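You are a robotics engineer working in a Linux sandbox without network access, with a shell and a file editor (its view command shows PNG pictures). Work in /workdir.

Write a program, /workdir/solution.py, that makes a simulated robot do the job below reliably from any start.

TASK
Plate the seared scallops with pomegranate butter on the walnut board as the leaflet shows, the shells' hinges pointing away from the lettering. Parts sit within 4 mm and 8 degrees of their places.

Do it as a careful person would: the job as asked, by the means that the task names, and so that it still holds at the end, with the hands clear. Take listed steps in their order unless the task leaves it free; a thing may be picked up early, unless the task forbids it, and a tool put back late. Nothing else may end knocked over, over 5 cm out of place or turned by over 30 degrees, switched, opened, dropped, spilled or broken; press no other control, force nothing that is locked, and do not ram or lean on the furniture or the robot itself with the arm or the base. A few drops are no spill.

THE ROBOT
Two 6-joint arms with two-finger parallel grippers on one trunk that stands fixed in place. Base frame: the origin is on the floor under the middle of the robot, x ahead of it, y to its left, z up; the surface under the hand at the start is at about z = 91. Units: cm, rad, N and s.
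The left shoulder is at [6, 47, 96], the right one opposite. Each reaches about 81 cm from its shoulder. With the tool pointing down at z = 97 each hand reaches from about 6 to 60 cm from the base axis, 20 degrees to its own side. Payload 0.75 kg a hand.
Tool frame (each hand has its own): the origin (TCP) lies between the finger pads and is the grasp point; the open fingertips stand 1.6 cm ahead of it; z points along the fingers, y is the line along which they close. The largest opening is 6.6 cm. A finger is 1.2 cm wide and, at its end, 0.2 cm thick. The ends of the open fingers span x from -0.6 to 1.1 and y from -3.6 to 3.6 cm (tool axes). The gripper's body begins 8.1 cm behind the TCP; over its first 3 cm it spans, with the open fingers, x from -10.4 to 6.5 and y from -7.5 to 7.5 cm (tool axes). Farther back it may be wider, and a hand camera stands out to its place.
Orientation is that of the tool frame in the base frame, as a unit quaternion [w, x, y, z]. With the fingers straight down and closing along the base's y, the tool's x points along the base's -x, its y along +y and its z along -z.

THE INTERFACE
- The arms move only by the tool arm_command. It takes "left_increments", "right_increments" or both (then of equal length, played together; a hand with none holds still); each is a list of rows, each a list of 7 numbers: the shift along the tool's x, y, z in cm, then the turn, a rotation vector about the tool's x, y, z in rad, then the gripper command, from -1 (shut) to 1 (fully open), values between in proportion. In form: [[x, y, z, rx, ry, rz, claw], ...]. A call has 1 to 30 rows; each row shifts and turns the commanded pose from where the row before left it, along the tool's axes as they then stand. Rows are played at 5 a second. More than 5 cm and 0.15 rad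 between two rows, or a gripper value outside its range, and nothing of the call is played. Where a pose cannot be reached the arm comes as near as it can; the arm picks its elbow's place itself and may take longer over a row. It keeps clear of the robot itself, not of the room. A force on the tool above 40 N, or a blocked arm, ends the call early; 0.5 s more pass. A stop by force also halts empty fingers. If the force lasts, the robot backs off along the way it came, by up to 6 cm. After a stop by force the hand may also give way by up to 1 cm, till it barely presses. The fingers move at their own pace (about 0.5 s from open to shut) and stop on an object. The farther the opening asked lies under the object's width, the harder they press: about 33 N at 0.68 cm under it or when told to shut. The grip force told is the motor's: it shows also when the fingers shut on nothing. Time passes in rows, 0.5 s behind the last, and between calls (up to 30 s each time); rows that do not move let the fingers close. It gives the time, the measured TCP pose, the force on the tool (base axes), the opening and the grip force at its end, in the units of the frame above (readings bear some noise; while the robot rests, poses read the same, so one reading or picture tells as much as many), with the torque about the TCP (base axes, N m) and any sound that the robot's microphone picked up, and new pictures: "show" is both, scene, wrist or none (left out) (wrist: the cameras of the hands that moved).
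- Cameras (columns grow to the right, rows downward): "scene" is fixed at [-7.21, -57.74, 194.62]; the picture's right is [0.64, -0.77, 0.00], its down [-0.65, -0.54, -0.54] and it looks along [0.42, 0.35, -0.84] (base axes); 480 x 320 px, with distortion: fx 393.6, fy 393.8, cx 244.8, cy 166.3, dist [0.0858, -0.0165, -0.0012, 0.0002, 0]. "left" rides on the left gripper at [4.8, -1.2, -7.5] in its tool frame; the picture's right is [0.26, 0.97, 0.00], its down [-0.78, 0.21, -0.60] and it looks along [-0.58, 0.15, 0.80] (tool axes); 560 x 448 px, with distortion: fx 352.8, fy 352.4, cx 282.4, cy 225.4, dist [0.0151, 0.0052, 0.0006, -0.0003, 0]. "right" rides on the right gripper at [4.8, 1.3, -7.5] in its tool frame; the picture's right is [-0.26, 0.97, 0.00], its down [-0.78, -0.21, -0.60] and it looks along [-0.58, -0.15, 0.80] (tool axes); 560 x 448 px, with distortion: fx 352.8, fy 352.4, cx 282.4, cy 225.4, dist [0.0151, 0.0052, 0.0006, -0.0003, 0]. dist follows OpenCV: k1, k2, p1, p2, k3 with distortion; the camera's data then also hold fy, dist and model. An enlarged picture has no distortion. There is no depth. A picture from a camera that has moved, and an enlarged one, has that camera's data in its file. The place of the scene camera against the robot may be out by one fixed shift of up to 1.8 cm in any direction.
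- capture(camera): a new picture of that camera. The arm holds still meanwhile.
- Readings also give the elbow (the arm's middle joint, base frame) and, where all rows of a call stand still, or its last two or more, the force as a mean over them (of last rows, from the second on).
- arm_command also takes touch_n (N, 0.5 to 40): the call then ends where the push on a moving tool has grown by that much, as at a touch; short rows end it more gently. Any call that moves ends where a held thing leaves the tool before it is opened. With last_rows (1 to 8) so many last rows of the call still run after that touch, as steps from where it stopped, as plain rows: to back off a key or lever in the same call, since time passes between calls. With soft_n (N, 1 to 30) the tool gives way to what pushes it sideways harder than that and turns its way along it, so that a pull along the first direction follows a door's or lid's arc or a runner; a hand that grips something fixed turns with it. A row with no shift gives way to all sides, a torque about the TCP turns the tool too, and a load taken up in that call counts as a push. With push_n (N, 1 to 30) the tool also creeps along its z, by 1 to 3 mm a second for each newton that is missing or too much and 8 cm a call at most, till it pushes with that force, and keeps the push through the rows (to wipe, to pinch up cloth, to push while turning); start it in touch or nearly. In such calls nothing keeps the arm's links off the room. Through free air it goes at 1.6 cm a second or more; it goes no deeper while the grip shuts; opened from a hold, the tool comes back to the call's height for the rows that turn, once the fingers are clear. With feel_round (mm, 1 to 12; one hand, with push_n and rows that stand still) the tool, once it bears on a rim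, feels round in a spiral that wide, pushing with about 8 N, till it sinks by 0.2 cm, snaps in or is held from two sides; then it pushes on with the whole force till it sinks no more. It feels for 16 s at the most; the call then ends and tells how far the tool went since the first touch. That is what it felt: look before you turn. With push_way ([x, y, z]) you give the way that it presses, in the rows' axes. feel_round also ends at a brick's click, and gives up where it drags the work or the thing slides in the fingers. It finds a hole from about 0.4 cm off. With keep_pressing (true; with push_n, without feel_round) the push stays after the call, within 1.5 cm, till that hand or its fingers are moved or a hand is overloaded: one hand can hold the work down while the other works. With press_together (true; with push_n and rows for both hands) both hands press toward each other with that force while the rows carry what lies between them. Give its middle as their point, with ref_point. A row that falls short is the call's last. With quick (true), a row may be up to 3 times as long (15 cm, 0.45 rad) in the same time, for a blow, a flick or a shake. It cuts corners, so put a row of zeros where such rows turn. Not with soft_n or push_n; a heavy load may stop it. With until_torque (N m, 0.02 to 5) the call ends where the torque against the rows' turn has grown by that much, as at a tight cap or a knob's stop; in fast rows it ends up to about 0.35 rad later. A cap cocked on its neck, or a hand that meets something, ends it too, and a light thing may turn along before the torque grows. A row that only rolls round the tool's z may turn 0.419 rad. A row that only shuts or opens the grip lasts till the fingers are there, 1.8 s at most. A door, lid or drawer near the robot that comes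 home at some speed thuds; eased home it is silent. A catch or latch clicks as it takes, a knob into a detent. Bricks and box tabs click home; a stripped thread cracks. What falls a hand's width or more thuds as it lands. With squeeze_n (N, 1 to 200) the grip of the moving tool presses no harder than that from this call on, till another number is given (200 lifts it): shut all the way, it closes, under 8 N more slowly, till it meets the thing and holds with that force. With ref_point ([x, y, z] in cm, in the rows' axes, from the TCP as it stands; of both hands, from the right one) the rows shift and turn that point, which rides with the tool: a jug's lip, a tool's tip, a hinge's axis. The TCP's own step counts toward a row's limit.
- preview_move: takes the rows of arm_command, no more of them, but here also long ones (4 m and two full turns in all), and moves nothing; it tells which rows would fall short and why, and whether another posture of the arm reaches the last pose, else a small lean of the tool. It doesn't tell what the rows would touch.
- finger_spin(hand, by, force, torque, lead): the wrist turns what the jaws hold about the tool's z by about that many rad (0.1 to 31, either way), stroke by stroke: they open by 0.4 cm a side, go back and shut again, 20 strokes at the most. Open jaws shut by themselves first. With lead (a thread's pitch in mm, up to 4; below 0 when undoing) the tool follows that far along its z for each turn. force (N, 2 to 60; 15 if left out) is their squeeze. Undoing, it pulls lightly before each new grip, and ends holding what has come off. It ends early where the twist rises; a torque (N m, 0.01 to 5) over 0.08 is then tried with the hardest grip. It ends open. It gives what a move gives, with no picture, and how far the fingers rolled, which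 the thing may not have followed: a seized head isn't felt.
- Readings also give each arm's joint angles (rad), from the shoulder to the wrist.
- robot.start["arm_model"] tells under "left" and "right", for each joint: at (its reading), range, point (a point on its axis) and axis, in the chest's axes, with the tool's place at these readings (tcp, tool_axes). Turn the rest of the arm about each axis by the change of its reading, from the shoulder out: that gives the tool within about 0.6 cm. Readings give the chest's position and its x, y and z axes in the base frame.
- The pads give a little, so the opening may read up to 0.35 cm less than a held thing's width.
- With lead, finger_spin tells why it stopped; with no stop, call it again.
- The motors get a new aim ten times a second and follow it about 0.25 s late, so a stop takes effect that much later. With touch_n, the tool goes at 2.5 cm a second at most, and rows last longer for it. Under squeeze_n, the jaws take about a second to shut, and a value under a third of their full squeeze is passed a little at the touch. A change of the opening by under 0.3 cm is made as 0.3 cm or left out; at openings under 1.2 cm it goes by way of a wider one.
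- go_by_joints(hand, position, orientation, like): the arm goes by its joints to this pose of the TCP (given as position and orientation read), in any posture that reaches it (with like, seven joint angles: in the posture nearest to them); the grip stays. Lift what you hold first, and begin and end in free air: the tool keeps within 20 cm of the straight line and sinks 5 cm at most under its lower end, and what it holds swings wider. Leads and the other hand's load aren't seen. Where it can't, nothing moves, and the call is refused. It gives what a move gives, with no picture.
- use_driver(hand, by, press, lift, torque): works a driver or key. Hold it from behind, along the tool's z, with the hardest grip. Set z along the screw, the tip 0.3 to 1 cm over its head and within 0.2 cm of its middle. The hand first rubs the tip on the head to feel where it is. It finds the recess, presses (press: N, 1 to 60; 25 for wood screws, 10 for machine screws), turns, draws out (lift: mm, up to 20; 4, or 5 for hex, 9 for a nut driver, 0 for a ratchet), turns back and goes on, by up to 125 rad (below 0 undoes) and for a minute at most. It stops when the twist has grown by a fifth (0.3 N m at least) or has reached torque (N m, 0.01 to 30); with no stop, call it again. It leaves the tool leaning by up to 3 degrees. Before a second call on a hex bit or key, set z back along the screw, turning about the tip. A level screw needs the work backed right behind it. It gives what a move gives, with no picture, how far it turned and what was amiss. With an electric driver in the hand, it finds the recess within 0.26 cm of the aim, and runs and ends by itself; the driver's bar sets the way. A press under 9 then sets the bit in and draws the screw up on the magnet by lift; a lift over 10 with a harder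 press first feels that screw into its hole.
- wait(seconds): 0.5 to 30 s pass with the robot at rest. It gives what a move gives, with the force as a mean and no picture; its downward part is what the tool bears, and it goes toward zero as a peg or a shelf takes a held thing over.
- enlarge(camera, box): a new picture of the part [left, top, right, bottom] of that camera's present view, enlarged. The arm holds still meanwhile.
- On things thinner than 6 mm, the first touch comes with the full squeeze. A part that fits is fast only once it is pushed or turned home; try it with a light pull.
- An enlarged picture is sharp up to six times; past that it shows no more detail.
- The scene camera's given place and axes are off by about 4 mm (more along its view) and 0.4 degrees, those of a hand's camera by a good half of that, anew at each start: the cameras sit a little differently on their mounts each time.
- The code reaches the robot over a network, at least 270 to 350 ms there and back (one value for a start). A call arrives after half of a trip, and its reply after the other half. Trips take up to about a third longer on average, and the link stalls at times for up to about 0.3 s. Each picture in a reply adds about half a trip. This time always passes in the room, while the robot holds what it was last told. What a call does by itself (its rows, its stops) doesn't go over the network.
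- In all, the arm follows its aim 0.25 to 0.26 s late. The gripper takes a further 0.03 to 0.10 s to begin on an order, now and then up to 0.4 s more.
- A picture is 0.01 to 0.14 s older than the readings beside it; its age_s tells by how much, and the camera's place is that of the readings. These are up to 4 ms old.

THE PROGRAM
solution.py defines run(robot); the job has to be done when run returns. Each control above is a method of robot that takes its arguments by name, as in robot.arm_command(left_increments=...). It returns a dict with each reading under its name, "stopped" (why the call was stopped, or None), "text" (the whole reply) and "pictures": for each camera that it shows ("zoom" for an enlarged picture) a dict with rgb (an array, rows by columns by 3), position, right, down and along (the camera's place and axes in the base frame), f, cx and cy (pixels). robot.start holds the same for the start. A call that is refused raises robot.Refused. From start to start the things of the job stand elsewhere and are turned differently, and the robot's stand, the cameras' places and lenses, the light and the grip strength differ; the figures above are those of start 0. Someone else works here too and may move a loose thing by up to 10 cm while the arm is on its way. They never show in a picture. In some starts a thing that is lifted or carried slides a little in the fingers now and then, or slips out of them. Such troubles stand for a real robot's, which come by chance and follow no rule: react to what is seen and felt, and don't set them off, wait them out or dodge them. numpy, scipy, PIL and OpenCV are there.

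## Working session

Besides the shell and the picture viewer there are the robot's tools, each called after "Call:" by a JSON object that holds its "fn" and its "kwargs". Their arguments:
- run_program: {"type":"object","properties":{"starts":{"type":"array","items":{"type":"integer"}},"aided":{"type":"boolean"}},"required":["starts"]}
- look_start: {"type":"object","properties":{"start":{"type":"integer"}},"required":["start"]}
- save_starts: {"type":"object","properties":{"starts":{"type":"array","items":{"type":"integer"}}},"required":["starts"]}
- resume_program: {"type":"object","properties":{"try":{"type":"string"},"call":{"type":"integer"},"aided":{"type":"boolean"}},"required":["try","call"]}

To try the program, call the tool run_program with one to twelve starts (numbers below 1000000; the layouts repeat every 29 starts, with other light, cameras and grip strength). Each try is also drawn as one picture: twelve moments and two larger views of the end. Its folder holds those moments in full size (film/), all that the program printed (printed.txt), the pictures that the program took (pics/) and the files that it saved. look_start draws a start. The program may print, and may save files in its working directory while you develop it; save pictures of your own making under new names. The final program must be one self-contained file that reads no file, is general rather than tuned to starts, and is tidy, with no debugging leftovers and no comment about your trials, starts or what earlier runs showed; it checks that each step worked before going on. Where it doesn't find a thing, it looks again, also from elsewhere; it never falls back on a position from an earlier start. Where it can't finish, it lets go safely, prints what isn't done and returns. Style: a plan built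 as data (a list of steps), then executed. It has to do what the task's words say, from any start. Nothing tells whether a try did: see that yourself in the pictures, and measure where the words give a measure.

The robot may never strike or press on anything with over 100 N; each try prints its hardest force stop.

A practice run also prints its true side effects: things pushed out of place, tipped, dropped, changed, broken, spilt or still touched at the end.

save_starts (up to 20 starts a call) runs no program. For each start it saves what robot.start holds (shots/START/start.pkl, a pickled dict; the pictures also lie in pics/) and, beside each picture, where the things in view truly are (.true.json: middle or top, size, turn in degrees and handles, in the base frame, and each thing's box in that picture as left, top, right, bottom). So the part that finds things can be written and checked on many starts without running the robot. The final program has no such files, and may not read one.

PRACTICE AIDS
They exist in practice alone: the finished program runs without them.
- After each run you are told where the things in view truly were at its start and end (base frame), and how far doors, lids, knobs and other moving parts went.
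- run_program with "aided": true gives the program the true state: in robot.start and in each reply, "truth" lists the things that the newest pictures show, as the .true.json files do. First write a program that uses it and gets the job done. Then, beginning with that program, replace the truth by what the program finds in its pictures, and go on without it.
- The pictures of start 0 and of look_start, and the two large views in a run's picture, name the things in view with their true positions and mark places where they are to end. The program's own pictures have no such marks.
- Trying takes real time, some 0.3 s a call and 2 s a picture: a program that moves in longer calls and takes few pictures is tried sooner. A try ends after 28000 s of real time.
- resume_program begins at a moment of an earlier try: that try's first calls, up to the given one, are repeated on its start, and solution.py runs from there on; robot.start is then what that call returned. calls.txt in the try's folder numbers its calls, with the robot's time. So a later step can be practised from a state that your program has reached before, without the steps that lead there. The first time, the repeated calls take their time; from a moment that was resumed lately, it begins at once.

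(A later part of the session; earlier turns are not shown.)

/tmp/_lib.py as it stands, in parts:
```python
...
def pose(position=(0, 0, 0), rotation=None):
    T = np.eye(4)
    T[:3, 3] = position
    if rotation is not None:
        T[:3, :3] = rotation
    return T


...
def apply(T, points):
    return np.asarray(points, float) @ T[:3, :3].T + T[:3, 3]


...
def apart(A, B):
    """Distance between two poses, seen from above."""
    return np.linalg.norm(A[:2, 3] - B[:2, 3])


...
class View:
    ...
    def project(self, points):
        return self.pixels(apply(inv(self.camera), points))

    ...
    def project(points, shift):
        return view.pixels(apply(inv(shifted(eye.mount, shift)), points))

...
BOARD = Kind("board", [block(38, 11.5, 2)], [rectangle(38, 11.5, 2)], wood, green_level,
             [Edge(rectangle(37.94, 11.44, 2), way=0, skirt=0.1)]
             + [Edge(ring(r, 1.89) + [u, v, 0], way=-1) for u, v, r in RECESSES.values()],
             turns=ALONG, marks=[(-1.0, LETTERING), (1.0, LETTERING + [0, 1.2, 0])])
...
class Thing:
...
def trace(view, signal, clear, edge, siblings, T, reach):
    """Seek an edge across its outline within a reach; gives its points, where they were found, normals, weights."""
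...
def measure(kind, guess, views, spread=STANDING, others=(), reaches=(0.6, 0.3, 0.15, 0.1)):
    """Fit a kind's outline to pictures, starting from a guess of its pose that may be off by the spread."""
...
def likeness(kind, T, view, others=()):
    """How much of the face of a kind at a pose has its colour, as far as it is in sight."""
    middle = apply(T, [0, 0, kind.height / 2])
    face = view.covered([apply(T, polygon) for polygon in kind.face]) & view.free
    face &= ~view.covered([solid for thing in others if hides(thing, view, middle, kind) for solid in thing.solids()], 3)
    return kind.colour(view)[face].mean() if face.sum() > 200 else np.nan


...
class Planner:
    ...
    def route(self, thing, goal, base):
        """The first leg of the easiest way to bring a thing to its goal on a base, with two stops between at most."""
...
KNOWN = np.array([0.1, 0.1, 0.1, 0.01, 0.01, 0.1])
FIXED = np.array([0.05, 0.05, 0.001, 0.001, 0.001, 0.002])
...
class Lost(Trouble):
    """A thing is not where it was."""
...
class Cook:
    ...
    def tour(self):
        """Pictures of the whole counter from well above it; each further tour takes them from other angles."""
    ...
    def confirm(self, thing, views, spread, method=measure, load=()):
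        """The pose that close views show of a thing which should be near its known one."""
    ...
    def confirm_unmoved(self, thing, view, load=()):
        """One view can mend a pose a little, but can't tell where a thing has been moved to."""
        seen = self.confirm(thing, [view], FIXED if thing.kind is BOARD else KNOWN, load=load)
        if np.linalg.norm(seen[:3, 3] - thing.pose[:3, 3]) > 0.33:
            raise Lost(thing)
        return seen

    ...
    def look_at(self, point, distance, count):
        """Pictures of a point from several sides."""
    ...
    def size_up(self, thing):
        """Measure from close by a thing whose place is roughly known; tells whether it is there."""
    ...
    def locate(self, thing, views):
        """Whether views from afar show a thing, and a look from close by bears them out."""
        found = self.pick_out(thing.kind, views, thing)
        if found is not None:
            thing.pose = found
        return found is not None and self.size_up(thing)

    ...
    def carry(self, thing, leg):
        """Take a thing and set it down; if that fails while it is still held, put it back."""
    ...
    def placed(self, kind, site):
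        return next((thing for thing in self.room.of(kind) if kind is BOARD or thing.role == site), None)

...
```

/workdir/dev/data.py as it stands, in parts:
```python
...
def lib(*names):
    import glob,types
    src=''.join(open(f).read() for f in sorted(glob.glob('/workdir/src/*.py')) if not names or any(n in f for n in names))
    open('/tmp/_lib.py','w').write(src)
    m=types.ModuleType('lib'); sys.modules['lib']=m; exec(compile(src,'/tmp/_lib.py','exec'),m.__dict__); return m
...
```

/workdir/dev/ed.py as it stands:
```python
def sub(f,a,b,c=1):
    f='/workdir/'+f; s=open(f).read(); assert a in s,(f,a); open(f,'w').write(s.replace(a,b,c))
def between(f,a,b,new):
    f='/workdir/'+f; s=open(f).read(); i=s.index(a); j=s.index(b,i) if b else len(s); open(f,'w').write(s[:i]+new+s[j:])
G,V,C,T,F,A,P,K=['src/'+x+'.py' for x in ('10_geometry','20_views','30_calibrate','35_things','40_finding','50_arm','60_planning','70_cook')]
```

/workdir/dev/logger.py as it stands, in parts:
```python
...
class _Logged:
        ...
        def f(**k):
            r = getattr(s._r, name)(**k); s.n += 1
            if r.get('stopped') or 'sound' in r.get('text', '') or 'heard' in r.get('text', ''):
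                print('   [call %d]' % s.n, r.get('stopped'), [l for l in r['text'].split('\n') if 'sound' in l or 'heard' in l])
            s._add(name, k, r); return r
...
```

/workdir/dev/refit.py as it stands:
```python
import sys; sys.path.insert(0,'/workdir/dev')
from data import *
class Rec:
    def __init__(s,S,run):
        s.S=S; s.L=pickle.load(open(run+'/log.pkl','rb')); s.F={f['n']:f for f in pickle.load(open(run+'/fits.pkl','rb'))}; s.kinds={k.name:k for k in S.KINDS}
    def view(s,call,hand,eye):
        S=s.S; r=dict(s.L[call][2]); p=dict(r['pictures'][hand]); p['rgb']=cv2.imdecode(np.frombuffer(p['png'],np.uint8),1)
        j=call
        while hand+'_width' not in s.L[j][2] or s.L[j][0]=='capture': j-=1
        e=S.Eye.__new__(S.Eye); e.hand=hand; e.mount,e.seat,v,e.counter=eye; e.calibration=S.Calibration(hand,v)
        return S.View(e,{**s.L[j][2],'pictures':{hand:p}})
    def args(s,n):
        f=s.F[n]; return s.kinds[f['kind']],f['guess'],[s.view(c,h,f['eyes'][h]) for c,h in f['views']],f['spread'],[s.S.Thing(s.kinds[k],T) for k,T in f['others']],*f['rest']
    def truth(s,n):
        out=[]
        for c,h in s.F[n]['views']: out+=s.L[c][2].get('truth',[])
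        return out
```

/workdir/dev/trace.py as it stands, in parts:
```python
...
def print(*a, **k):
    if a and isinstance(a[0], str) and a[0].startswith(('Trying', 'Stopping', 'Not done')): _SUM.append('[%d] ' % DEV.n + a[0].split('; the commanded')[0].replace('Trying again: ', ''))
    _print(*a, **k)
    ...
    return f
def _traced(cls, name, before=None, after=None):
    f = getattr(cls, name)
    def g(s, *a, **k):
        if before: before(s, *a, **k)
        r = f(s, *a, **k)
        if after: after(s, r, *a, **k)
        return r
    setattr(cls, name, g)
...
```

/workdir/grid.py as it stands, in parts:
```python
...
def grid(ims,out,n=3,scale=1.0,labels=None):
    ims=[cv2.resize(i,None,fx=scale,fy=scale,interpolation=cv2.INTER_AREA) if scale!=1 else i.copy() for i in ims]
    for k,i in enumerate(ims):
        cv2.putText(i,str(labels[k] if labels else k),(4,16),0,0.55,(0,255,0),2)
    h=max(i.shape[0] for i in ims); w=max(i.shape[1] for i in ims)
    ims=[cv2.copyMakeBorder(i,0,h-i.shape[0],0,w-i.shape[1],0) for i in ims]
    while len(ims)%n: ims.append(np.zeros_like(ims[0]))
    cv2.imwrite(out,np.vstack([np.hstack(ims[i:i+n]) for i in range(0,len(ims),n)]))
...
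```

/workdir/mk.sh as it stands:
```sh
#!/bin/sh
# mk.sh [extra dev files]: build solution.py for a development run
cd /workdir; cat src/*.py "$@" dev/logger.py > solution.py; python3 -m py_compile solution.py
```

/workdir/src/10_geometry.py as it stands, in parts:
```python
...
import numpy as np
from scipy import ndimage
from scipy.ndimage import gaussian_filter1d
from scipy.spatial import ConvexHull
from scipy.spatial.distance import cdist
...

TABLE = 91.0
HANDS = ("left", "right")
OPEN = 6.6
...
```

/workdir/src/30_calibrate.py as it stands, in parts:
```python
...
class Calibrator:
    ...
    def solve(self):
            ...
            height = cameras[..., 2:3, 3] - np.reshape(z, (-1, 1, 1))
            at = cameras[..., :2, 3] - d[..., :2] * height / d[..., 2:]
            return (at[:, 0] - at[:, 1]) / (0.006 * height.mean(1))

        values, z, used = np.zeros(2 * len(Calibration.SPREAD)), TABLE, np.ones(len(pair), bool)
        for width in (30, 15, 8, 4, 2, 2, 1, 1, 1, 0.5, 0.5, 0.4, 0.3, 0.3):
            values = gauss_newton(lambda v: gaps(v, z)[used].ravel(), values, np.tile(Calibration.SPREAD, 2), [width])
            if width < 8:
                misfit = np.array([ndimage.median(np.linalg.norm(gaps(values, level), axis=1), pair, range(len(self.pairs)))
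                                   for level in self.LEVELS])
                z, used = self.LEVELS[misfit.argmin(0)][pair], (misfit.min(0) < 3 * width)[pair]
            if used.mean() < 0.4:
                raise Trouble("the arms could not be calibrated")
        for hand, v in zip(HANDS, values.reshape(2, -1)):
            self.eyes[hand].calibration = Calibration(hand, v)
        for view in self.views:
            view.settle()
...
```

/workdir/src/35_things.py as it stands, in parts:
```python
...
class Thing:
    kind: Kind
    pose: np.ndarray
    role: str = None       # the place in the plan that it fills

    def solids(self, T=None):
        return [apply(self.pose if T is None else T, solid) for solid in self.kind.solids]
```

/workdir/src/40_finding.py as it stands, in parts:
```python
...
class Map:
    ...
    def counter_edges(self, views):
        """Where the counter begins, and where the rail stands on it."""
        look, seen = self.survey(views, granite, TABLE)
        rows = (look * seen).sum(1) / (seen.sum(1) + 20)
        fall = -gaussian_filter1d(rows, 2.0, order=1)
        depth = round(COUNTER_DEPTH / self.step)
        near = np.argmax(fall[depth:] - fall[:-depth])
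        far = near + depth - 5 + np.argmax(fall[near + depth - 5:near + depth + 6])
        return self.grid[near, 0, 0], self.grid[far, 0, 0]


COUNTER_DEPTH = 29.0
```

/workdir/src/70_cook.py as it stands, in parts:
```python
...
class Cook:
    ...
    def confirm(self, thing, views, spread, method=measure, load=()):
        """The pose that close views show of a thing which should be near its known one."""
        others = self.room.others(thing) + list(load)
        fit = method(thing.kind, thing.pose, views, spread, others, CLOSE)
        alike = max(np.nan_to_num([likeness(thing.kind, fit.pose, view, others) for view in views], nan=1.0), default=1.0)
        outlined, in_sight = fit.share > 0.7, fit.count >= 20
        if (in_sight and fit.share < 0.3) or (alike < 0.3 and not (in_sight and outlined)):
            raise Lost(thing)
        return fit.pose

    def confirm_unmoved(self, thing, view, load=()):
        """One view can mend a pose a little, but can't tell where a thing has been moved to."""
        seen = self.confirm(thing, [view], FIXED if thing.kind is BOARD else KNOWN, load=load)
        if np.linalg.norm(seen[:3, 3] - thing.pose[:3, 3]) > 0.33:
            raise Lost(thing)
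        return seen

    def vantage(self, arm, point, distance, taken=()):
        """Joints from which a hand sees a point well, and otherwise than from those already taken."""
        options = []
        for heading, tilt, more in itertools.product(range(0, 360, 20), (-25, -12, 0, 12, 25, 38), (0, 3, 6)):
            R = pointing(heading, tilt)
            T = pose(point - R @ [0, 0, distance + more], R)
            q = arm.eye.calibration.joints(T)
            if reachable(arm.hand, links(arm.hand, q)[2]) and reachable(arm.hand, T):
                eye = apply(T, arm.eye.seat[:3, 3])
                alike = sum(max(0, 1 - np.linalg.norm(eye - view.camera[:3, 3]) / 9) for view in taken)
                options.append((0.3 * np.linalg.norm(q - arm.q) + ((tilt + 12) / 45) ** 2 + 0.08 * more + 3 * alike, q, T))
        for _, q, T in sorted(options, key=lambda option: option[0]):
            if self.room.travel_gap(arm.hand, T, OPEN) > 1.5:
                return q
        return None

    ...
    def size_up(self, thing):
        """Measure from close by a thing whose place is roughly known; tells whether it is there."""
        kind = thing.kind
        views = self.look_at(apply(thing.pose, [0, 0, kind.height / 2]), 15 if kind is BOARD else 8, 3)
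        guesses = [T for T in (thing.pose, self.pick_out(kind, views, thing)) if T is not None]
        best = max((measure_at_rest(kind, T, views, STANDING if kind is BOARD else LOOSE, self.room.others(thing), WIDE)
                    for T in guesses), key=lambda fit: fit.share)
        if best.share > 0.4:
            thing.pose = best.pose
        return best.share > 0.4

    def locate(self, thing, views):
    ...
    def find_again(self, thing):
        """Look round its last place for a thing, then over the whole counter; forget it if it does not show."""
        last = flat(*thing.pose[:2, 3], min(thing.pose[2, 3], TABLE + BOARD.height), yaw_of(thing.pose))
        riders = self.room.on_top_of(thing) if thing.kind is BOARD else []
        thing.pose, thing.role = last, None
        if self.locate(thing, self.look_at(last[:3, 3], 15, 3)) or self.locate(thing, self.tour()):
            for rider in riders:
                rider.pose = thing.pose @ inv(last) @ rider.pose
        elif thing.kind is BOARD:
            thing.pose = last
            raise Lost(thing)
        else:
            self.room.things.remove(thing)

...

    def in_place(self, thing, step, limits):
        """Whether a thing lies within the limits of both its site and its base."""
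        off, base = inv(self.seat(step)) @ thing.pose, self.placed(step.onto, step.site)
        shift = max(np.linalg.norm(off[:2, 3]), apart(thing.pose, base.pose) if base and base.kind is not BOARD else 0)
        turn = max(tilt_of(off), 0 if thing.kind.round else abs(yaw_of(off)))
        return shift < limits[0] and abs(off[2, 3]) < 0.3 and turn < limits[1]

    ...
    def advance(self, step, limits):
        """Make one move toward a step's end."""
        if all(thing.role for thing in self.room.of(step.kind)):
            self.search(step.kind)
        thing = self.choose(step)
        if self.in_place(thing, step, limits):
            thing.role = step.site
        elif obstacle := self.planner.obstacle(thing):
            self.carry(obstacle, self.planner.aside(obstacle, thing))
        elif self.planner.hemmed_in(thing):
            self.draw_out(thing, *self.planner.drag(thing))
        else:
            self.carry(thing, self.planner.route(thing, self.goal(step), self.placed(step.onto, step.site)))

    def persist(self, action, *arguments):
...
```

```bash
cd /workdir; sed -n 30,49p runs/022_start37/printed.txt | cut -c1-170; cat > /tmp/a.py <<'E'
import sys; sys.path.insert(0,'/workdir/dev')
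from refit import *
S=lib(); R=Rec(S,'runs/022_start37')
k,g,V,sp,oth,*rest=R.args(35); f=R.F[35]
b=R.args(3); board=S.Thing(S.BOARD,R.F[3]['pose'])
print([ (n,x['who'],x['kind']) for n,x in R.F.items() if 24<n<36])
others=[t for t in R.args(34)[4] if t.kind is not S.BOARD]+[S.Thing(S.SHELL,f['pose'])]
B=[t for t in R.args(34)[4] if t.kind is S.BOARD]
print([(t.kind.name,t.pose[:3,3]) for t in others+B])
for T in [board.pose]+[t.pose for t in B]:
    fit=S.measure(S.BOARD,T,V,S.FIXED,others,S.CLOSE); print(fit.pose[:3,3]-T[:3,3],fit.share,fit.count,S.likeness(S.BOARD,fit.pose,V[0],others))
im=V[0].rgb[...,::-1].copy()
_,v,p,fo,_,w=fit.traces[0]
for a_,b_,g in zip(v.project(S.apply(fit.pose,p)),fo,fit.close):
    cv2.circle(im,tuple(b_.round().astype(int)),1,(0,255,0) if g else (0,0,255),-1); cv2.circle(im,tuple(a_.round().astype(int)),0,(255,0,0))
cv2.imwrite('/tmp/a.png',cv2.resize(im,None,fx=1.6,fy=1.6))
E
python3 /tmp/a.py
```

```text
    fit25 feel_for shell at [43.81 28.28 94.36] d [-0.1  0.1  0.6] r [-0.  -0.6  0.1] tilt 3.0 share 0.87 n 45 like 0.82
    fit26 feel_for shell at [43.44 28.3  94.48] d [-3.8  0.3  7.9] r [ 1.1 18.7  0.2] tilt 16.6 share 0.48 n 58 like 0.87
    fit27 feel_for shell at [43.86 28.27 93.16] d [ 0.4 -0.   0.7] r [ 0.2 -1.6 -0.1] tilt 3.9 share 0.35 n 52 like 0.85
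[67]   sink: miss before 0.4 at height 7.3; err [-0.6  0.5  0.5]
    fit28 inspect shell at [43.75 28.39 92.43] d [0.3 0.3 0.3] r [ 0.2  0.7 -0.2] tilt 0.7 share 0.98 n 206 like 0.99
    fit29 inspect shell at [43.77 28.38 92.4 ] d [-0. -0.  0.] r [ 0.  0. -0.] tilt 0.0 share 0.97 n 206 like 0.99
[74] seen shell 1 shell [-0.3  0.  -0. ] tilt 0.0 yaw -0.1
[74] carry shell left at [45.3 61.4 94. ] span 38 h 35 t 21 -> at [47.7 19.6 95.4] span 47 h 0 t 22
[83]   sink: miss before 0.4 at height 7.3; err [-0.4 -0.2 -0.8]
[84] fingers 0 -> 3.69 22.1
    fit30 feel_for shell at [43.89 19.5  94.13] d [-0.1  0.4  0.1] r [ 0.7 -0.7  0.1] tilt 2.6 share 0.89 n 45 like 0.73
    fit31 feel_for shell at [43.91 19.5  94.08] d [0.  0.4 5.7] r [ 0.8 -0.8  0.2] tilt 2.7 share 0.89 n 45 like 0.74
    fit32 feel_for shell at [43.96 19.46 92.88] d [ 0.6  0.  -0.3] r [ 0.8 -2.3 -0.1] tilt 4.2 share 0.30 n 53 like 0.78
[95]   sink: miss before 0.3 at height 8.6; err [-1.   0.7  0. ]
    fit33 inspect shell at [43.58 19.7  92.43] d [ 0.6 -0.4  0.3] r [ 0.3  0.8 -0.2] tilt 0.8 share 0.98 n 229 like 0.99
    fit34 inspect shell at [43.61 19.69 92.4 ] d [-0. -0. -0.] r [0. 0. 0.] tilt 0.0 share 0.96 n 227 like 0.99
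[102] seen shell 2 shell [-0.3 -0.6 -0. ] tilt 0.0 yaw -0.3
[102] carry shell left at [33.6 43.9 94. ] span 26 h 18 t 21 -> at [47.6 10.9 95.4] span 52 h 0 t 22
[111]   sink: miss before 0.7 at height 6.4; err [-0.6 -0.4  0.5]
[112] fingers 0 -> 3.69 22.0
[(25, 'feel_for', 'shell'), (26, 'feel_for', 'shell'), (27, 'feel_for', 'shell'), (28, 'inspect', 'shell'), (29, 'inspect', 'shell'), (30, 'feel_for', 'shell'), (31, 'feel_for', 'shell'), (32, 'feel_for', 'shell'), (33, 'inspect', 'shell'), (34, 'inspect', 'shell'), (35, 'feel_for', 'shell')]
[('leaflet', array([ 29.4, -22.8,  91. ])), ('tray', array([28.4, 21.4, 91. ])), ('slate', array([30. , -4.6, 91. ])), ('shell', array([29.72, 42.61, 91.  ])), ('scallop', array([28.24, 28.72, 91.4 ])), ('scallop', array([28.31, 21.51, 91.4 ])), ('scallop', array([28.31, 14.36, 91.4 ])), ('butter pat', array([33.47, -0.55, 91.52])), ('butter pat', array([ 36.95, -15.47,  91.  ])), ('butter pat', array([24.43, -1.19, 91.  ])), ('jelly cup', array([ 46.14, -13.81,  91.  ])), ('lemon half', array([ 28.87, -17.67,  91.  ])), ('rail', array([ 50.88, -22.8 ,  91.  ])), ('shell', array([43.77, 28.38, 92.4 ])), ('shell', array([43.64, 10.99, 94.24])), ('board', array([43.03, 14.07, 91.  ]))]
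[ 0.08 -0.    0.  ] 0.1724137931034483 29 0.659988
[ 0.08 -0.    0.  ] 0.1724137931034483 29 0.6537467
```

View /tmp/a.png

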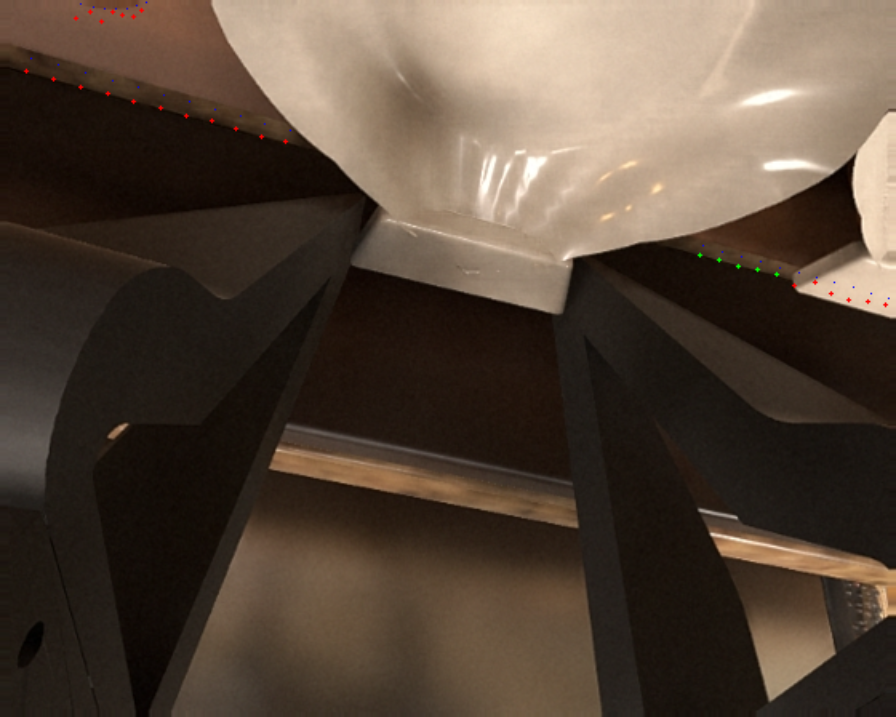

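```bash
cd /workdir; grep -h "Trying" runs/01[5-9]_*/printed.txt runs/02*/printed.txt | cut -c1-80 | sort | uniq -c; grep -l "board is not" runs/*/printed.txt; grep -n -B6 -A6 "^\[152\]" runs/022_start34/printed.txt | cut -c1-160; ls runs/022_start34/pics | sed -n 30,60p | tr '\n' ' '
```

```text
     20 Trying again: no hand can take the butter pat.
      1 Trying again: no hand can take the scallop.
      1 Trying again: the board is not where it was.
      2 Trying again: the butter pat is not where it was.
      1 Trying again: the fingers did not close on the shell.
      1 Trying again: the jelly cup is not where it was.
      1 Trying again: the left arm was stopped: stopped in row 12 (left hand): the held 
      1 Trying again: the left arm was stopped: stopped in row 5 (left hand): the held t
      1 Trying again: the left arm was stopped: stopped in row 6 (left hand): the held t
      4 Trying again: the left arm was stopped: stopped in row 7 (left hand): the held t
      1 Trying again: the right arm was stopped: stopped in row 9 (right hand): the forc
      1 Trying again: the scallop is not where it was.
      4 Trying again: the shell is not where it was.
      1 [119] Trying again: the shell is not where it was.
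      1 [149] Trying again: the left arm was stopped: stopped in row 12 (left hand): the
      1 [158] Trying again: the left arm was stopped: stopped in row 7 (left hand): the 
      1 [169] Trying again: the left arm was stopped: stopped in row 6 (left hand): the 
      1 [177] Trying again: the left arm was stopped: stopped in row 7 (left hand): the 
      1 [252] Trying again: the scallop is not where it was.
      1 [255] Trying again: no hand can take the butter pat.
      1 [257] Trying again: no hand can take the butter pat.
      1 [259] Trying again: no hand can take the butter pat.
      1 [261] Trying again: no hand can take the butter pat.
      1 [263] Trying again: no hand can take the butter pat.
      1 [265] Trying again: no hand can take the butter pat.
      1 [266] Trying again: no hand can take the scallop.
      1 [267] Trying again: no hand can take the butter pat.
      1 [269] Trying again: no hand can take the butter pat.
      1 [271] Trying again: no hand can take the butter pat.
      1 [273] Trying again: no hand can take the butter pat.
      1 [288] Trying again: the left arm was stopped: stopped in row 7 (left hand): the 
      1 [290] Trying again: the right arm was stopped: stopped in row 9 (right hand): th
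      1 [291] Trying again: no hand can take the butter pat.
      1 [311] Trying again: no hand can take the butter pat.
      1 [320] Trying again: the butter pat is not where it was.
      1 [329] Trying again: no hand can take the butter pat.
      1 [347] Trying again: no hand can take the butter pat.
      1 [364] Trying again: no hand can take the butter pat.
      1 [382] Trying again: no hand can take the butter pat.
      1 [399] Trying again: no hand can take the butter pat.
      1 [417] Trying again: no hand can take the butter pat.
      1 [434] Trying again: no hand can take the butter pat.
      1 [446] Trying again: the jelly cup is not where it was.
      1 [452] Trying again: no hand can take the butter pat.
      1 [56] Trying again: the shell is not where it was.
      1 [60] Trying again: the fingers did not close on the shell.
runs/014_start8/printed.txt
runs/022_start37/printed.txt
59-    fit41 size_up shell at [48.62 33.39 91.  ] d [0.1 0.1 0. ] r [-0.   0.   0.1] tilt 0.0 share 0.96 n 339 like 1.00
60-    fit42 size_up shell at [48.6  33.36 91.11] d [-0.  -0.4  1.1] r [-0.7  0.5 -1.2] tilt 0.9 share 0.97 n 339 like 0.99
61-    fit43 size_up shell at [48.62 33.39 91.  ] d [0.  0.1 0. ] r [-0.   0.   0.1] tilt 0.0 share 0.96 n 339 like 1.00
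62-[143] sized up shell [48.6 33.4 91. ] tilt 0.0 yaw -61.2
63-[143] carry shell left at [52.2 35.4 94. ] span 41 h 28 t 37 -> at [54.1  4.7 95.4] span 57 h 2 t 38
64-Trying again: the shell is not where it was.
65:[152] find again shell
66-    fit44 size_up shell at [48.58 33.34 91.13] d [-0.2 -0.6  1.3] r [-0.7  0.6 -1. ] tilt 1.0 share 0.98 n 326 like 0.99
67-    fit45 size_up shell at [48.6  33.37 91.  ] d [-0.1  0.1  0. ] r [-0.   0.  -0.1] tilt 0.0 share 0.95 n 328 like 1.00
68-    fit46 size_up shell at [48.58 33.34 91.13] d [-0.2 -0.6  1.3] r [-0.7  0.6 -1. ] tilt 1.0 share 0.98 n 326 like 0.99
69-    fit47 size_up shell at [48.6  33.37 91.  ] d [-0.1  0.1  0. ] r [-0.   0.  -0.1] tilt 0.0 share 0.95 n 328 like 1.00
70-[164] sized up shell [48.6 33.4 91. ] tilt 0.0 yaw -61.1
71-[164] carry shell left at [52.2 35.4 94. ] span 41 h 28 t 37 -> at [54.1  4.7 95.4] span 57 h 2 t 38
034_left.png 038_right.json 038_right.png 040_right.json 040_right.png 044_right.json 044_right.png 047_right.json 047_right.png 050_right.json 050_right.png 052_right.json 052_right.png 055_right.json 055_right.png 057_right.json 057_right.png 060_right.json 060_right.png 063_right.json 063_right.png 073_left.json 073_left.png 088_left.json 088_left.png 096_left.json 096_left.png 098_left.json 098_left.png 107_left.json 107_left.png 
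```

```bash
cd /workdir; grep -n -B3 -A8 "board is not" runs/014_start8/printed.txt | cut -c1-160; cat > /tmp/a.py <<'E'
import sys; sys.path.insert(0,'/workdir/dev')
from refit import *
S=lib(); R=Rec(S,'runs/022_start34')
k,g,V,sp,oth,*rest=R.args(43); f=R.F[43]
caps=[i for i in range(143,172) if R.L[i][0]=='capture']; print(caps)
ims=[]
for c in (caps[0],caps[-1]):
    v=R.view(c,'left',f['eyes']['left'])
    fit=S.measure(k,f['pose'],[v],S.KNOWN,oth,S.CLOSE); print(c,fit.pose[:3,3]-f['pose'][:3,3],fit.share,fit.count,S.likeness(k,fit.pose,v,oth))
    im=v.rgb[...,::-1].copy()
    _,v,p,fo,_,w=fit.traces[0]
    for a_,b_,g in zip(v.project(S.apply(fit.pose,p)),fo,fit.close):
        cv2.circle(im,tuple(b_.round().astype(int)),1,(0,255,0) if g else (0,0,255),-1); cv2.circle(im,tuple(a_.round().astype(int)),0,(255,0,0))
    ims.append(im)
cv2.imwrite('/tmp/a.png',np.hstack(ims))
E
python3 /tmp/a.py
```

```text
43-[119]   sink err z mm 1.8 at [42.16, 59.05, 92.3]
44-    fit26 in_hand shell at [42.19 58.96 92.13] d [ 0.2  0.2 -1.3] r [ 0.5 -1.7 -0.2] tilt 3.8 share 0.85 n 52 like 0.80 doubt [0.8 0.9 0.7]
45-[121]   sink err z mm 0.6 at [42.1, 59.11, 91.08]
46:[122] TROUBLE the board is not where it was
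47-[124] find again board
48-    fit27 <genexpr> board at [43.45 14.12 90.65] d [ 4.5 -0.8 -2.8] r [  0.9 -12.4  -1.1] tilt 12.4 share 0.48 n 291 like 0.96 doubt [0.2 0.2 0.7]
49-    fit28 <genexpr> board at [43.29 14.11 90.63] d [ 2.9  1.1 -3. ] r [-0.3 -8.1 -1.6] tilt 8.1 share 0.38 n 293 like 0.97 doubt [0.2 0.2 0.7]
50-[137] found [43.5 14.1 90.6]
51-[137] find again shell
52-    fit29 <genexpr> shell at [42.2  59.12 91.06] d [ 0.  -0.8  0.6] r [-0.2  0.7 -5.5] tilt 0.7 share 0.96 n 336 like 0.98 doubt [0.1 0.1 0.2]
53-    fit30 <genexpr> shell at [42.2  59.12 91.06] d [ 0.  -0.8  0.6] r [-0.2  0.7 -5.5] tilt 0.7 share 0.96 n 336 like 0.98 doubt [0.1 0.1 0.2]
54-[149] found [42.2 59.1 91.1]
--
70-[199]   sink err z mm 1.3 at [42.45, 59.18, 92.26]
71-    fit38 in_hand shell at [42.53 59.13 92.16] d [ 0.2  0.1 -0.4] r [ 0.6 -0.2  0.3] tilt 2.2 share 0.85 n 53 like 0.79 doubt [0.5 0.6 0.3]
72-[201]   sink err z mm 2.4 at [42.44, 59.2, 91.27]
73:[202] TROUBLE the board is not where it was
74-[204] find again board
75-    fit39 <genexpr> board at [43.13 14.13 90.85] d [ 1.3 -0.7 -1.5] r [-0.2  0.  -0.7] tilt 0.2 share 0.87 n 276 like 0.95 doubt [0.2 0.3 0.5]
76-    fit40 <genexpr> board at [43.13 14.13 90.85] d [ 1.3 -2.7 -1.5] r [-0.2  0.1 -0.7] tilt 0.2 share 0.86 n 276 like 0.95 doubt [0.2 0.3 0.5]
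77-[216] found [43.1 14.1 90.8]
78-[216] find again shell
79-    fit41 <genexpr> shell at [42.54 59.13 91.04] d [-0.6 -0.7  0.4] r [-0.2  0.9  3.2] tilt 0.9 share 0.98 n 340 like 0.99 doubt [0.1 0.1 0.2]
80-    fit42 <genexpr> shell at [42.54 59.13 91.04] d [-0.6 -0.7  0.4] r [-0.2  0.9  3.2] tilt 0.9 share 0.98 n 340 like 0.99 doubt [0.1 0.1 0.2]
81-[228] found [42.6 59.1 91. ]
--
95-[268]   sink err z mm 1.8 at [42.67, 59.18, 92.32]
96-    fit49 in_hand shell at [42.7  59.12 92.21] d [ 0.2  0.1 -0.4] r [ 0.1 -0.2  0.1] tilt 2.7 share 0.85 n 47 like 0.79 doubt [0.7 0.7 0.5]
97-[270]   sink err z mm 1.1 at [42.5, 59.19, 91.16]
98:[271] TROUBLE the board is not where it was
99-[273] find again board
100-    fit50 <genexpr> board at [43.12 14.12 90.84] d [ 1.2  1.2 -0.1] r [-0.1  0.1 -0.7] tilt 0.2 share 0.85 n 272 like 0.96 doubt [0.2 0.3 0.5]
101-    fit51 <genexpr> board at [43.12 14.12 90.84] d [ 1.2 -0.8 -0.1] r [-0.1  0.1 -0.7] tilt 0.2 share 0.85 n 272 like 0.96 doubt [0.2 0.3 0.5]
102-[285] found [43.1 14.1 90.8]
103-[285] find again shell
104-    fit52 <genexpr> shell at [42.63 59.19 91.05] d [ 0.3 -0.1  0.5] r [0.2 0.7 2.9] tilt 0.7 share 0.94 n 338 like 0.99 doubt [0.1 0.1 0.3]
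105-    fit53 <genexpr> shell at [42.63 59.19 91.05] d [ 0.3 -0.1  0.5] r [0.2 0.7 2.9] tilt 0.7 share 0.94 n 338 like 0.99 doubt [0.1 0.1 0.3]
106-[297] found [42.7 59.2 91.1]
--
122-[346]   sink err z mm 0.1 at [42.72, 59.27, 92.17]
123-    fit61 in_hand shell at [42.78 59.24 92.06] d [ 0.4  0.3 -0.6] r [ 0.1 -0.3 -0.2] tilt 2.4 share 0.88 n 49 like 0.85 doubt [0.7 0.8 0.7]
124-[348]   sink err z mm 1.3 at [42.6, 59.31, 91.19]
125:[349] TROUBLE the board is not where it was
126-[351] find again board
127-    fit62 <genexpr> board at [43.14 14.12 90.83] d [ 1.4  1.2 -0.1] r [-0.2  0.1 -0.7] tilt 0.2 share 0.86 n 273 like 0.96 doubt [0.2 0.3 0.5]
128-    fit63 <genexpr> board at [43.14 14.12 90.83] d [ 1.4 -0.8 -0.1] r [-0.2  0.1 -0.7] tilt 0.2 share 0.86 n 273 like 0.96 doubt [0.2 0.3 0.5]
129-[363] found [43.1 14.1 90.8]
130-[363] find again shell
131-    fit64 <genexpr> shell at [42.77 59.32 91.07] d [-0.3 -0.8  0.7] r [0.2 1.  3.5] tilt 1.1 share 0.95 n 346 like 0.99 doubt [0.1 0.1 0.3]
132-    fit65 <genexpr> shell at [42.77 59.32 91.07] d [-0.3 -0.8  0.7] r [0.2 1.  3.5] tilt 1.1 share 0.95 n 346 like 0.99 doubt [0.1 0.1 0.3]
133-[375] found [42.8 59.3 91.1]
--
149-[424]   sink err z mm 2.0 at [42.83, 59.32, 92.38]
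150-    fit73 in_hand shell at [42.9  59.31 92.23] d [ 0.7  0.6 -1. ] r [ 0.5 -1.  -0.4] tilt 3.2 share 0.92 n 50 like 0.86 doubt [0.7 0.6 0.6]
151-[426]   sink err z mm 1.1 at [42.84, 59.32, 91.19]
152:[427] TROUBLE the board is not where it was
153-[429] find again board
154-    fit74 <genexpr> board at [43.13 14.11 90.83] d [ 1.3  1.1 -0. ] r [-0.2  0.2 -0.7] tilt 0.2 share 0.89 n 269 like 0.96 doubt [0.2 0.3 0.5]
155-    fit75 <genexpr> board at [43.13 14.11 90.83] d [ 1.3 -0.9 -0. ] r [-0.2  0.2 -0.7] tilt 0.2 share 0.89 n 269 like 0.96 doubt [0.2 0.3 0.5]
156-[441] found [43.1 14.1 90.8]
157-[441] find again shell
158-    fit76 <genexpr> shell at [42.96 59.32 91.05] d [-0.4 -0.8  0.5] r [-0.   1.   2.5] tilt 1.0 share 0.97 n 344 like 0.99 doubt [0.1 0.1 0.3]
159-    fit77 <genexpr> shell at [42.96 59.32 91.05] d [-0.4 -0.8  0.5] r [-0.   1.   2.5] tilt 1.0 share 0.97 n 344 like 0.99 doubt [0.1 0.1 0.3]
160-[453] found [43.  59.3 91.1]
--
174-[493]   sink err z mm 1.8 at [42.94, 59.26, 92.34]
175-    fit84 in_hand shell at [43.02 59.24 92.17] d [ 0.5  0.6 -0.9] r [ 0.1 -1.  -0.3] tilt 2.6 share 0.86 n 49 like 0.86 doubt [0.7 0.8 0.8]
176-[495]   sink err z mm 0.7 at [42.97, 59.36, 91.13]
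177:[496] TROUBLE the board is not where it was
178-[498] find again board
179-    fit85 <genexpr> board at [43.15 14.13 90.81] d [ 1.5  1.3 -0.2] r [-0.2  0.1 -0.7] tilt 0.2 share 0.89 n 266 like 0.96 doubt [0.2 0.3 0.5]
180-    fit86 <genexpr> board at [43.15 14.13 90.81] d [ 1.5 -0.7 -0.2] r [-0.2  0.1 -0.7] tilt 0.2 share 0.89 n 266 like 0.96 doubt [0.2 0.3 0.5]
181-[510] found [43.1 14.1 90.8]
182-[510] find again shell
183-    fit87 <genexpr> shell at [43.11 59.37 91.04] d [-0.9 -0.3  0.4] r [-0.8  0.6  2.6] tilt 1.0 share 0.98 n 313 like 0.99 doubt [0.1 0.1 0.2]
184-    fit88 <genexpr> shell at [43.11 59.37 91.04] d [ 1.1 -0.3  0.4] r [-0.8  0.6  2.6] tilt 1.0 share 0.98 n 313 like 0.99 doubt [0.1 0.1 0.2]
185-[522] found [43.1 59.4 91. ]
--
203-[581]   sink err z mm 1.6 at [43.03, 59.41, 92.32]
204-    fit97 in_hand shell at [43.05 59.35 92.27] d [ 0.1  0.1 -0.3] r [ 0.2 -0.2  0.1] tilt 2.1 share 0.81 n 48 like 0.78 doubt [0.7 0.6 0.5]
205-[583]   sink err z mm 1.1 at [43.0, 59.39, 91.17]
206:[584] TROUBLE the board is not where it was
207-[586] find again board
208-    fit98 <genexpr> board at [43.13 14.14 90.84] d [1.3 1.4 0.3] r [-0.1  0.3 -0.7] tilt 0.3 share 0.89 n 264 like 0.96 doubt [0.2 0.3 0.6]
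209-    fit99 <genexpr> board at [43.13 14.15 90.85] d [ 1.3 -2.5 -1.5] r [-0.1  0.3 -0.7] tilt 0.3 share 0.89 n 264 like 0.96 doubt [0.2 0.3 0.6]
210-[598] found [43.1 14.1 90.8]
211-[598] find again shell
212-    fit100 <genexpr> shell at [43.11 59.4  91.05] d [ 1.1 -0.   0.5] r [0.1 0.8 2.5] tilt 0.8 share 0.96 n 334 like 0.99 doubt [0.1 0.1 0.2]
213-    fit101 <genexpr> shell at [43.11 59.4  91.05] d [-0.9 -0.   0.5] r [0.1 0.8 2.5] tilt 0.8 share 0.96 n 334 like 0.99 doubt [0.1 0.1 0.2]
214-[610] found [43.1 59.4 91.1]
--
228-[650]   sink err z mm 2.1 at [43.09, 59.45, 92.36]
229-    fit108 in_hand shell at [43.18 59.46 92.22] d [ 0.6  0.6 -1. ] r [ 0.2 -0.7 -0.2] tilt 2.5 share 0.90 n 50 like 0.87 doubt [0.6 0.6 0.6]
230-[652]   sink err z mm 1.0 at [43.08, 59.42, 91.15]
231:[653] TROUBLE the board is not where it was
232-[655] find again board
233-    fit109 <genexpr> board at [43.14 14.14 90.83] d [ 1.4  1.4 -0.1] r [-0.2  0.3 -0.7] tilt 0.3 share 0.88 n 266 like 0.96 doubt [0.2 0.3 0.5]
234-    fit110 <genexpr> board at [43.14 14.14 90.83] d [ 1.4 -0.6 -0.1] r [-0.2  0.3 -0.7] tilt 0.3 share 0.88 n 266 like 0.96 doubt [0.2 0.3 0.5]
235-[667] found [43.1 14.1 90.8]
236-[667] find again shell
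237-    fit111 <genexpr> shell at [43.22 59.4  91.05] d [0.2 0.  0.5] r [0.2 0.8 2.5] tilt 0.8 share 0.98 n 325 like 1.00 doubt [0.1 0.1 0.2]
238-    fit112 <genexpr> shell at [43.22 59.4  91.05] d [0.2 0.  0.5] r [0.2 0.8 2.5] tilt 0.8 share 0.98 n 325 like 1.00 doubt [0.1 0.1 0.2]
239-[679] found [43.2 59.4 91.1]
[143, 150, 154, 156, 158, 160, 162, 164, 170]
143 [-0.02  0.01  0.03] 0.8962264150943396 106 0.9971686
170 [-0.01  0.01  0.04] 0.6271186440677966 59 0.4106937
```

View /tmp/a.png

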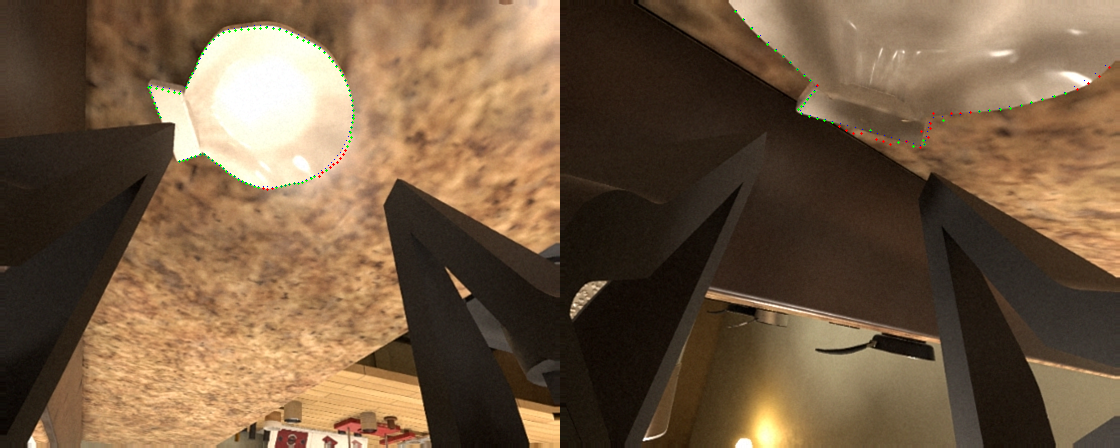

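```bash
cd /workdir/dev && python3 - <<'E'
from ed import *
sub(K,'''        outlined, in_sight = fit.share > 0.7, fit.count >= 20
        if (in_sight and fit.share < 0.3) or (alike < 0.3 and not (in_sight and outlined)):
            raise Lost(thing)
        return fit.pose
''','''        in_sight = fit.count >= (60 if thing.kind is BOARD else 20)
        if (fit.share < 0.3 or fit.share + alike < 0.75) if in_sight else alike < 0.3:
            raise Lost(thing)
        return fit.pose
''')
between(K,'    def confirm_unmoved','    def vantage','''    def confirm_unmoved(self, thing, view, load=()):
        """One view can mend a pose a little, but can't tell where a thing has been moved to.

        A thing that was missed before and then found in the same place is merely hard to see there.
        """
        with suppress(Lost):
            seen = self.confirm(thing, [view], FIXED if thing.kind is BOARD else KNOWN, load=load)
            if np.linalg.norm(seen[:3, 3] - thing.pose[:3, 3]) < 0.33:
                return seen
        if thing.missed_at is not None and apart(thing.missed_at, thing.pose) < 0.2:
            return thing.pose
        thing.missed_at = thing.pose
        raise Lost(thing)

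''')
sub(T,'''    role: str = None       # the place in the plan that it fills
''','''    role: str = None               # the place in the plan that it fills
    missed_at: np.ndarray = None   # where it was last looked for in vain
''')
sub(K,'''        if best.share > 0.4:
            thing.pose = best.pose
        return best.share > 0.4
''','''        there = best.share > (0.6 if kind is BOARD else 0.4)
        if there:
            thing.pose = best.pose
        return there
''')
sub(K,'''        if self.locate(thing, self.look_at(last[:3, 3], 15, 3)) or self.locate(thing, self.tour()):
''','''        near = self.size_up(thing) if thing.kind is BOARD else self.locate(thing, self.look_at(last[:3, 3], 15, 3))
        if near or self.locate(thing, self.tour()):
''')
sub(K,'''            self.carry(thing, self.planner.route(thing, self.goal(step), self.placed(step.onto, step.site)))
''','''            self.carry(thing, self.planner.route(thing, self.aim_for(thing, step), self.placed(step.onto, step.site)))
''')
sub(K,'''    def in_place(self''','''    def aim_for(self, thing, step):
        """Where to set a thing down: a little past its goal if it has just missed that, as part of a miss recurs."""
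        goal = self.goal(step)
        if apart(thing.pose, goal) < 0.5:
            goal[:2, 3] += 0.4 * (goal[:2, 3] - thing.pose[:2, 3])
        return goal

    def in_place(self''')
sub(F,'''        return self.grid[near, 0, 0], self.grid[far, 0, 0]


COUNTER_DEPTH = 29.0
''','''        return self.grid[near, 0, 0], self.grid[far, 0, 0]
''')
sub(G,'TABLE = 91.0\n','TABLE, COUNTER_DEPTH = 91.0, 29.0\n')
sub(G,'from scipy import ndimage\nfrom scipy.ndimage import gaussian_filter1d\n','from scipy.ndimage import gaussian_filter1d, median\n')
sub(C,'ndimage.median(','median(')
sub('dev/trace.py','''def _traced(cls''','''def _confirm(s, thing, views, spread, method=None, load=(), _c=Cook.confirm):
    return _c(s, thing, views, spread, method or measure, load)
Cook.confirm = _confirm
def _traced(cls''')
E
cd .. && grep -n "ndimage" src/*.py && ./mk.sh dev/trace.py; rm -rf runs/00* runs/01[0-3]_*/pics; du -sh runs
```

```text
src/10_geometry.py:14:from scipy.ndimage import gaussian_filter1d, median
2.4G	runs
```

Call:
{"fn": "run_program", "kwargs": {"starts": [41,42,43,46,47,48,50,51]}}

```text
start 41: the program ran to its end; ended at 1132 s after 450 calls; force stops 0; side effects: none; picture: runs/023_start41/film.png
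truly, at the start (base frame, cm): walnut serving board middle [54.2, 11.5, 92.0], turned -94.0 degrees; shell dish middle [55.2, 39.0, 92.2], turned -89.0 degrees; seared king scallop middle [39.8, 26.6, 92.7], turned -92.0 degrees; pomegranate butter pat middle [42.3, -6.2, 92.3], turned 54.0 degrees; shell dish middle [40.6, 37.2, 92.2], turned -105.0 degrees; seared king scallop middle [39.5, 19.4, 92.7], turned -22.0 degrees; pomegranate butter pat middle [35.9, 4.9, 91.6], turned 131.0 degrees; shell dish middle [51.5, 54.5, 92.2], turned -73.0 degrees; seared king scallop middle [39.2, 12.2, 92.7], turned 48.0 degrees; pomegranate butter pat middle [50.2, -18.7, 91.6], turned 65.0 degrees; pomegranate jelly cup middle [38.2, -18.4, 92.8], turned 20.0 degrees; lemon half middle [56.5, -13.0, 92.5], turned -12.0 degrees; steel resting tray middle [39.5, 19.4, 91.4], turned -92.0 degrees; butter slate middle [39.8, -4.6, 91.3], turned -88.0 degrees; leaflet middle [49.7, -45.4, 104.3], turned -93.0 degrees
truly, at the end (base frame, cm): walnut serving board middle [54.2, 11.5, 92.0], turned -94.0 degrees; shell dish middle [54.8, 8.3, 93.6], turned -94.0 degrees; seared king scallop middle [56.0, 25.8, 94.8], turned -69.0 degrees; pomegranate butter pat middle [55.1, 17.0, 96.7], turned 75.0 degrees; shell dish middle [56.1, 25.7, 93.6], turned -94.0 degrees; seared king scallop middle [55.0, 17.0, 94.8], turned -18.0 degrees; pomegranate butter pat middle [56.0, 25.9, 96.7], turned 163.0 degrees; shell dish middle [55.5, 17.0, 93.6], turned -93.0 degrees; seared king scallop middle [54.4, 8.3, 94.8], turned 52.0 degrees; pomegranate butter pat middle [54.4, 8.3, 96.7], turned -29.0 degrees; pomegranate jelly cup middle [55.6, 0.9, 94.2], turned 31.0 degrees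; lemon half middle [50.9, -4.0, 93.9], turned 28.0 degrees; leaflet middle [49.7, -45.4, 104.3], turned -93.0 degrees; steel resting tray middle [39.5, 19.4, 91.4], turned -92.0 degrees
truly, parts that move: salt mill head turns from 0 (shut) to 360 (open) degrees: 0 at the start, 0 to 0 on the way, 0 at the end; pepper mill head turns from 0 (shut) to 360 (open) degrees: -0 at the start, -0 to -0 on the way, -0 at the end; steel roll-top box lid turns from 0 (shut) to 78 (open) degrees: -0 at the start, -0 to -0 on the way, -0 at the end
                                                                                                                                                                                                                                                                                                                                                                                                                                                                                                                                                                                                                                                                                                                                                                                                                                                                                                                                                                                                                                                                                                                                                                                                                                                                                                                                                                                                                                                                                                                                                                                                                                                                                                                                                                                                                                                                                                                            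                                                                                                                                                                                                                                                                                                                                                                                                                                                                                                                     SUMMARY carries 12 last seen: jel 2.2 lem 1.4 but 1.9 sca 2.5 she 0.9/0 but 0.8 sca 2.1 she 0.8/2 but 1.9 sca 1.8 she 0.7/-0

real s 542 calls 450

start 42: the program ran to its end; ended at 1145 s after 432 calls; force stops 0; side effects: none; picture: runs/023_start42/film.png
truly, at the start (base frame, cm): walnut serving board middle [44.8, 14.3, 92.0], turned -89.0 degrees; shell dish middle [43.8, 45.7, 92.2], turned -114.0 degrees; seared king scallop middle [30.2, 25.1, 92.7], turned -97.0 degrees; pomegranate butter pat middle [32.7, -1.7, 92.3], turned -170.0 degrees; shell dish middle [32.9, 37.7, 92.2], turned 85.0 degrees; seared king scallop middle [29.3, 18.0, 92.7], turned -27.0 degrees; pomegranate butter pat middle [25.7, 2.2, 91.6], turned 169.0 degrees; shell dish middle [42.2, 61.0, 92.2], turned -35.0 degrees; seared king scallop middle [28.5, 10.8, 92.7], turned 43.0 degrees; pomegranate butter pat middle [43.9, -10.4, 91.6], turned 17.0 degrees; pomegranate jelly cup middle [45.8, -17.1, 92.8], turned -95.0 degrees; lemon half middle [27.3, -19.1, 92.5], turned -111.0 degrees; butter slate middle [30.5, -4.3, 91.3], turned -90.0 degrees; steel resting tray middle [29.3, 18.0, 91.4], turned -97.0 degrees; measuring jug middle [62.5, -21.0, 98.2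], turned 20.0 degrees; steel roll-top box middle [70.6, 8.5, 100.2], turned 90.0 degrees
truly, at the end (base frame, cm): walnut serving board middle [44.8, 14.3, 92.0], turned -89.0 degrees; shell dish middle [45.4, 28.6, 93.6], turned -89.0 degrees; seared king scallop middle [45.1, 28.6, 94.8], turned -69.0 degrees; pomegranate butter pat middle [45.0, 28.6, 96.7], turned -123.0 degrees; shell dish middle [45.6, 11.2, 93.6], turned -88.0 degrees; seared king scallop middle [45.3, 11.2, 94.8], turned -8.0 degrees; pomegranate butter pat middle [45.2, 19.8, 96.7], turned 143.0 degrees; shell dish middle [45.6, 19.8, 93.6], turned -88.0 degrees; seared king scallop middle [45.4, 19.8, 94.8], turned 89.0 degrees; pomegranate butter pat middle [45.3, 11.1, 96.7], turned 37.0 degrees; pomegranate jelly cup middle [47.1, 3.8, 94.2], turned -22.0 degrees; lemon half middle [42.8, -1.5, 93.9], turned -110.0 degrees; leaflet middle [40.6, -46.0, 104.3], turned -90.0 degrees; steel resting tray middle [29.3, 18.0, 91.4], turned -97.0 degrees; butter slate middle [30.5, -4.3, 91.3], turned -90.0 degrees
truly, parts that move: salt mill head turns from 0 (shut) to 360 (open) degrees: 0 at the start, 0 to 0 on the way, 0 at the end; pepper mill head turns from 0 (shut) to 360 (open) degrees: -0 at the start, -0 to -0 on the way, -0 at the end; steel roll-top box lid turns from 0 (shut) to 78 (open) degrees: -0 at the start, -0 to -0 on the way, -0 at the end
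                                                                                                                                                                                                                                                                                                                                                                                                                                                                                                                                                                                                                                                                                                                                                                                                                                                                                                                                                                                                                                                                                                                                                                                                                                                                                                                                                                                                                                                                                                                                                                                                                                                                                                                                                                                                                                                                                                                                                                                                                                                                                                                                                                                                                                                                                                                                                                                                              SUMMARY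 carries 13 last seen: jel 1.2 lem 1.8 but 0.8 sca 1.1 she 1.0/-1 but 1.2 sca 1.9 she 1.3/1 but 1.9 sca 1.1 she 0.9/0
[57] the shell is not where it was.
real s 549 calls 432

start 43: the program ran to its end; ended at 1217 s after 468 calls; force stops 0; side effects: none; picture: runs/023_start43/film.png
truly, at the start (base frame, cm): walnut serving board middle [50.3, 15.6, 92.0], turned -91.0 degrees; shell dish middle [51.8, 42.1, 92.2], turned -72.0 degrees; seared king scallop middle [34.6, 31.0, 92.7], turned -80.0 degrees; pomegranate butter pat middle [33.1, -14.1, 91.6], turned -67.0 degrees; shell dish middle [36.8, 44.5, 92.2], turned -131.0 degrees; seared king scallop middle [35.8, 23.9, 92.7], turned -10.0 degrees; pomegranate butter pat middle [38.2, -0.3, 92.3], turned 138.0 degrees; shell dish middle [39.7, 60.1, 92.2], turned 89.0 degrees; seared king scallop middle [37.0, 16.8, 92.7], turned 60.0 degrees; pomegranate butter pat middle [35.3, -8.9, 92.0], turned 21.0 degrees; pomegranate jelly cup middle [51.1, -12.3, 92.8], turned 179.0 degrees; lemon half middle [43.1, -12.9, 92.5], turned -87.0 degrees; butter slate middle [35.5, 0.7, 91.3], turned -90.0 degrees; steel resting tray middle [35.8, 23.9, 91.4], turned -80.0 degrees; leaflet middle [42.9, -39.6, 104.3], turned -91.0 degrees; measuring jug middle [67.5, -16.0, 98.2], turned 20.0 degrees
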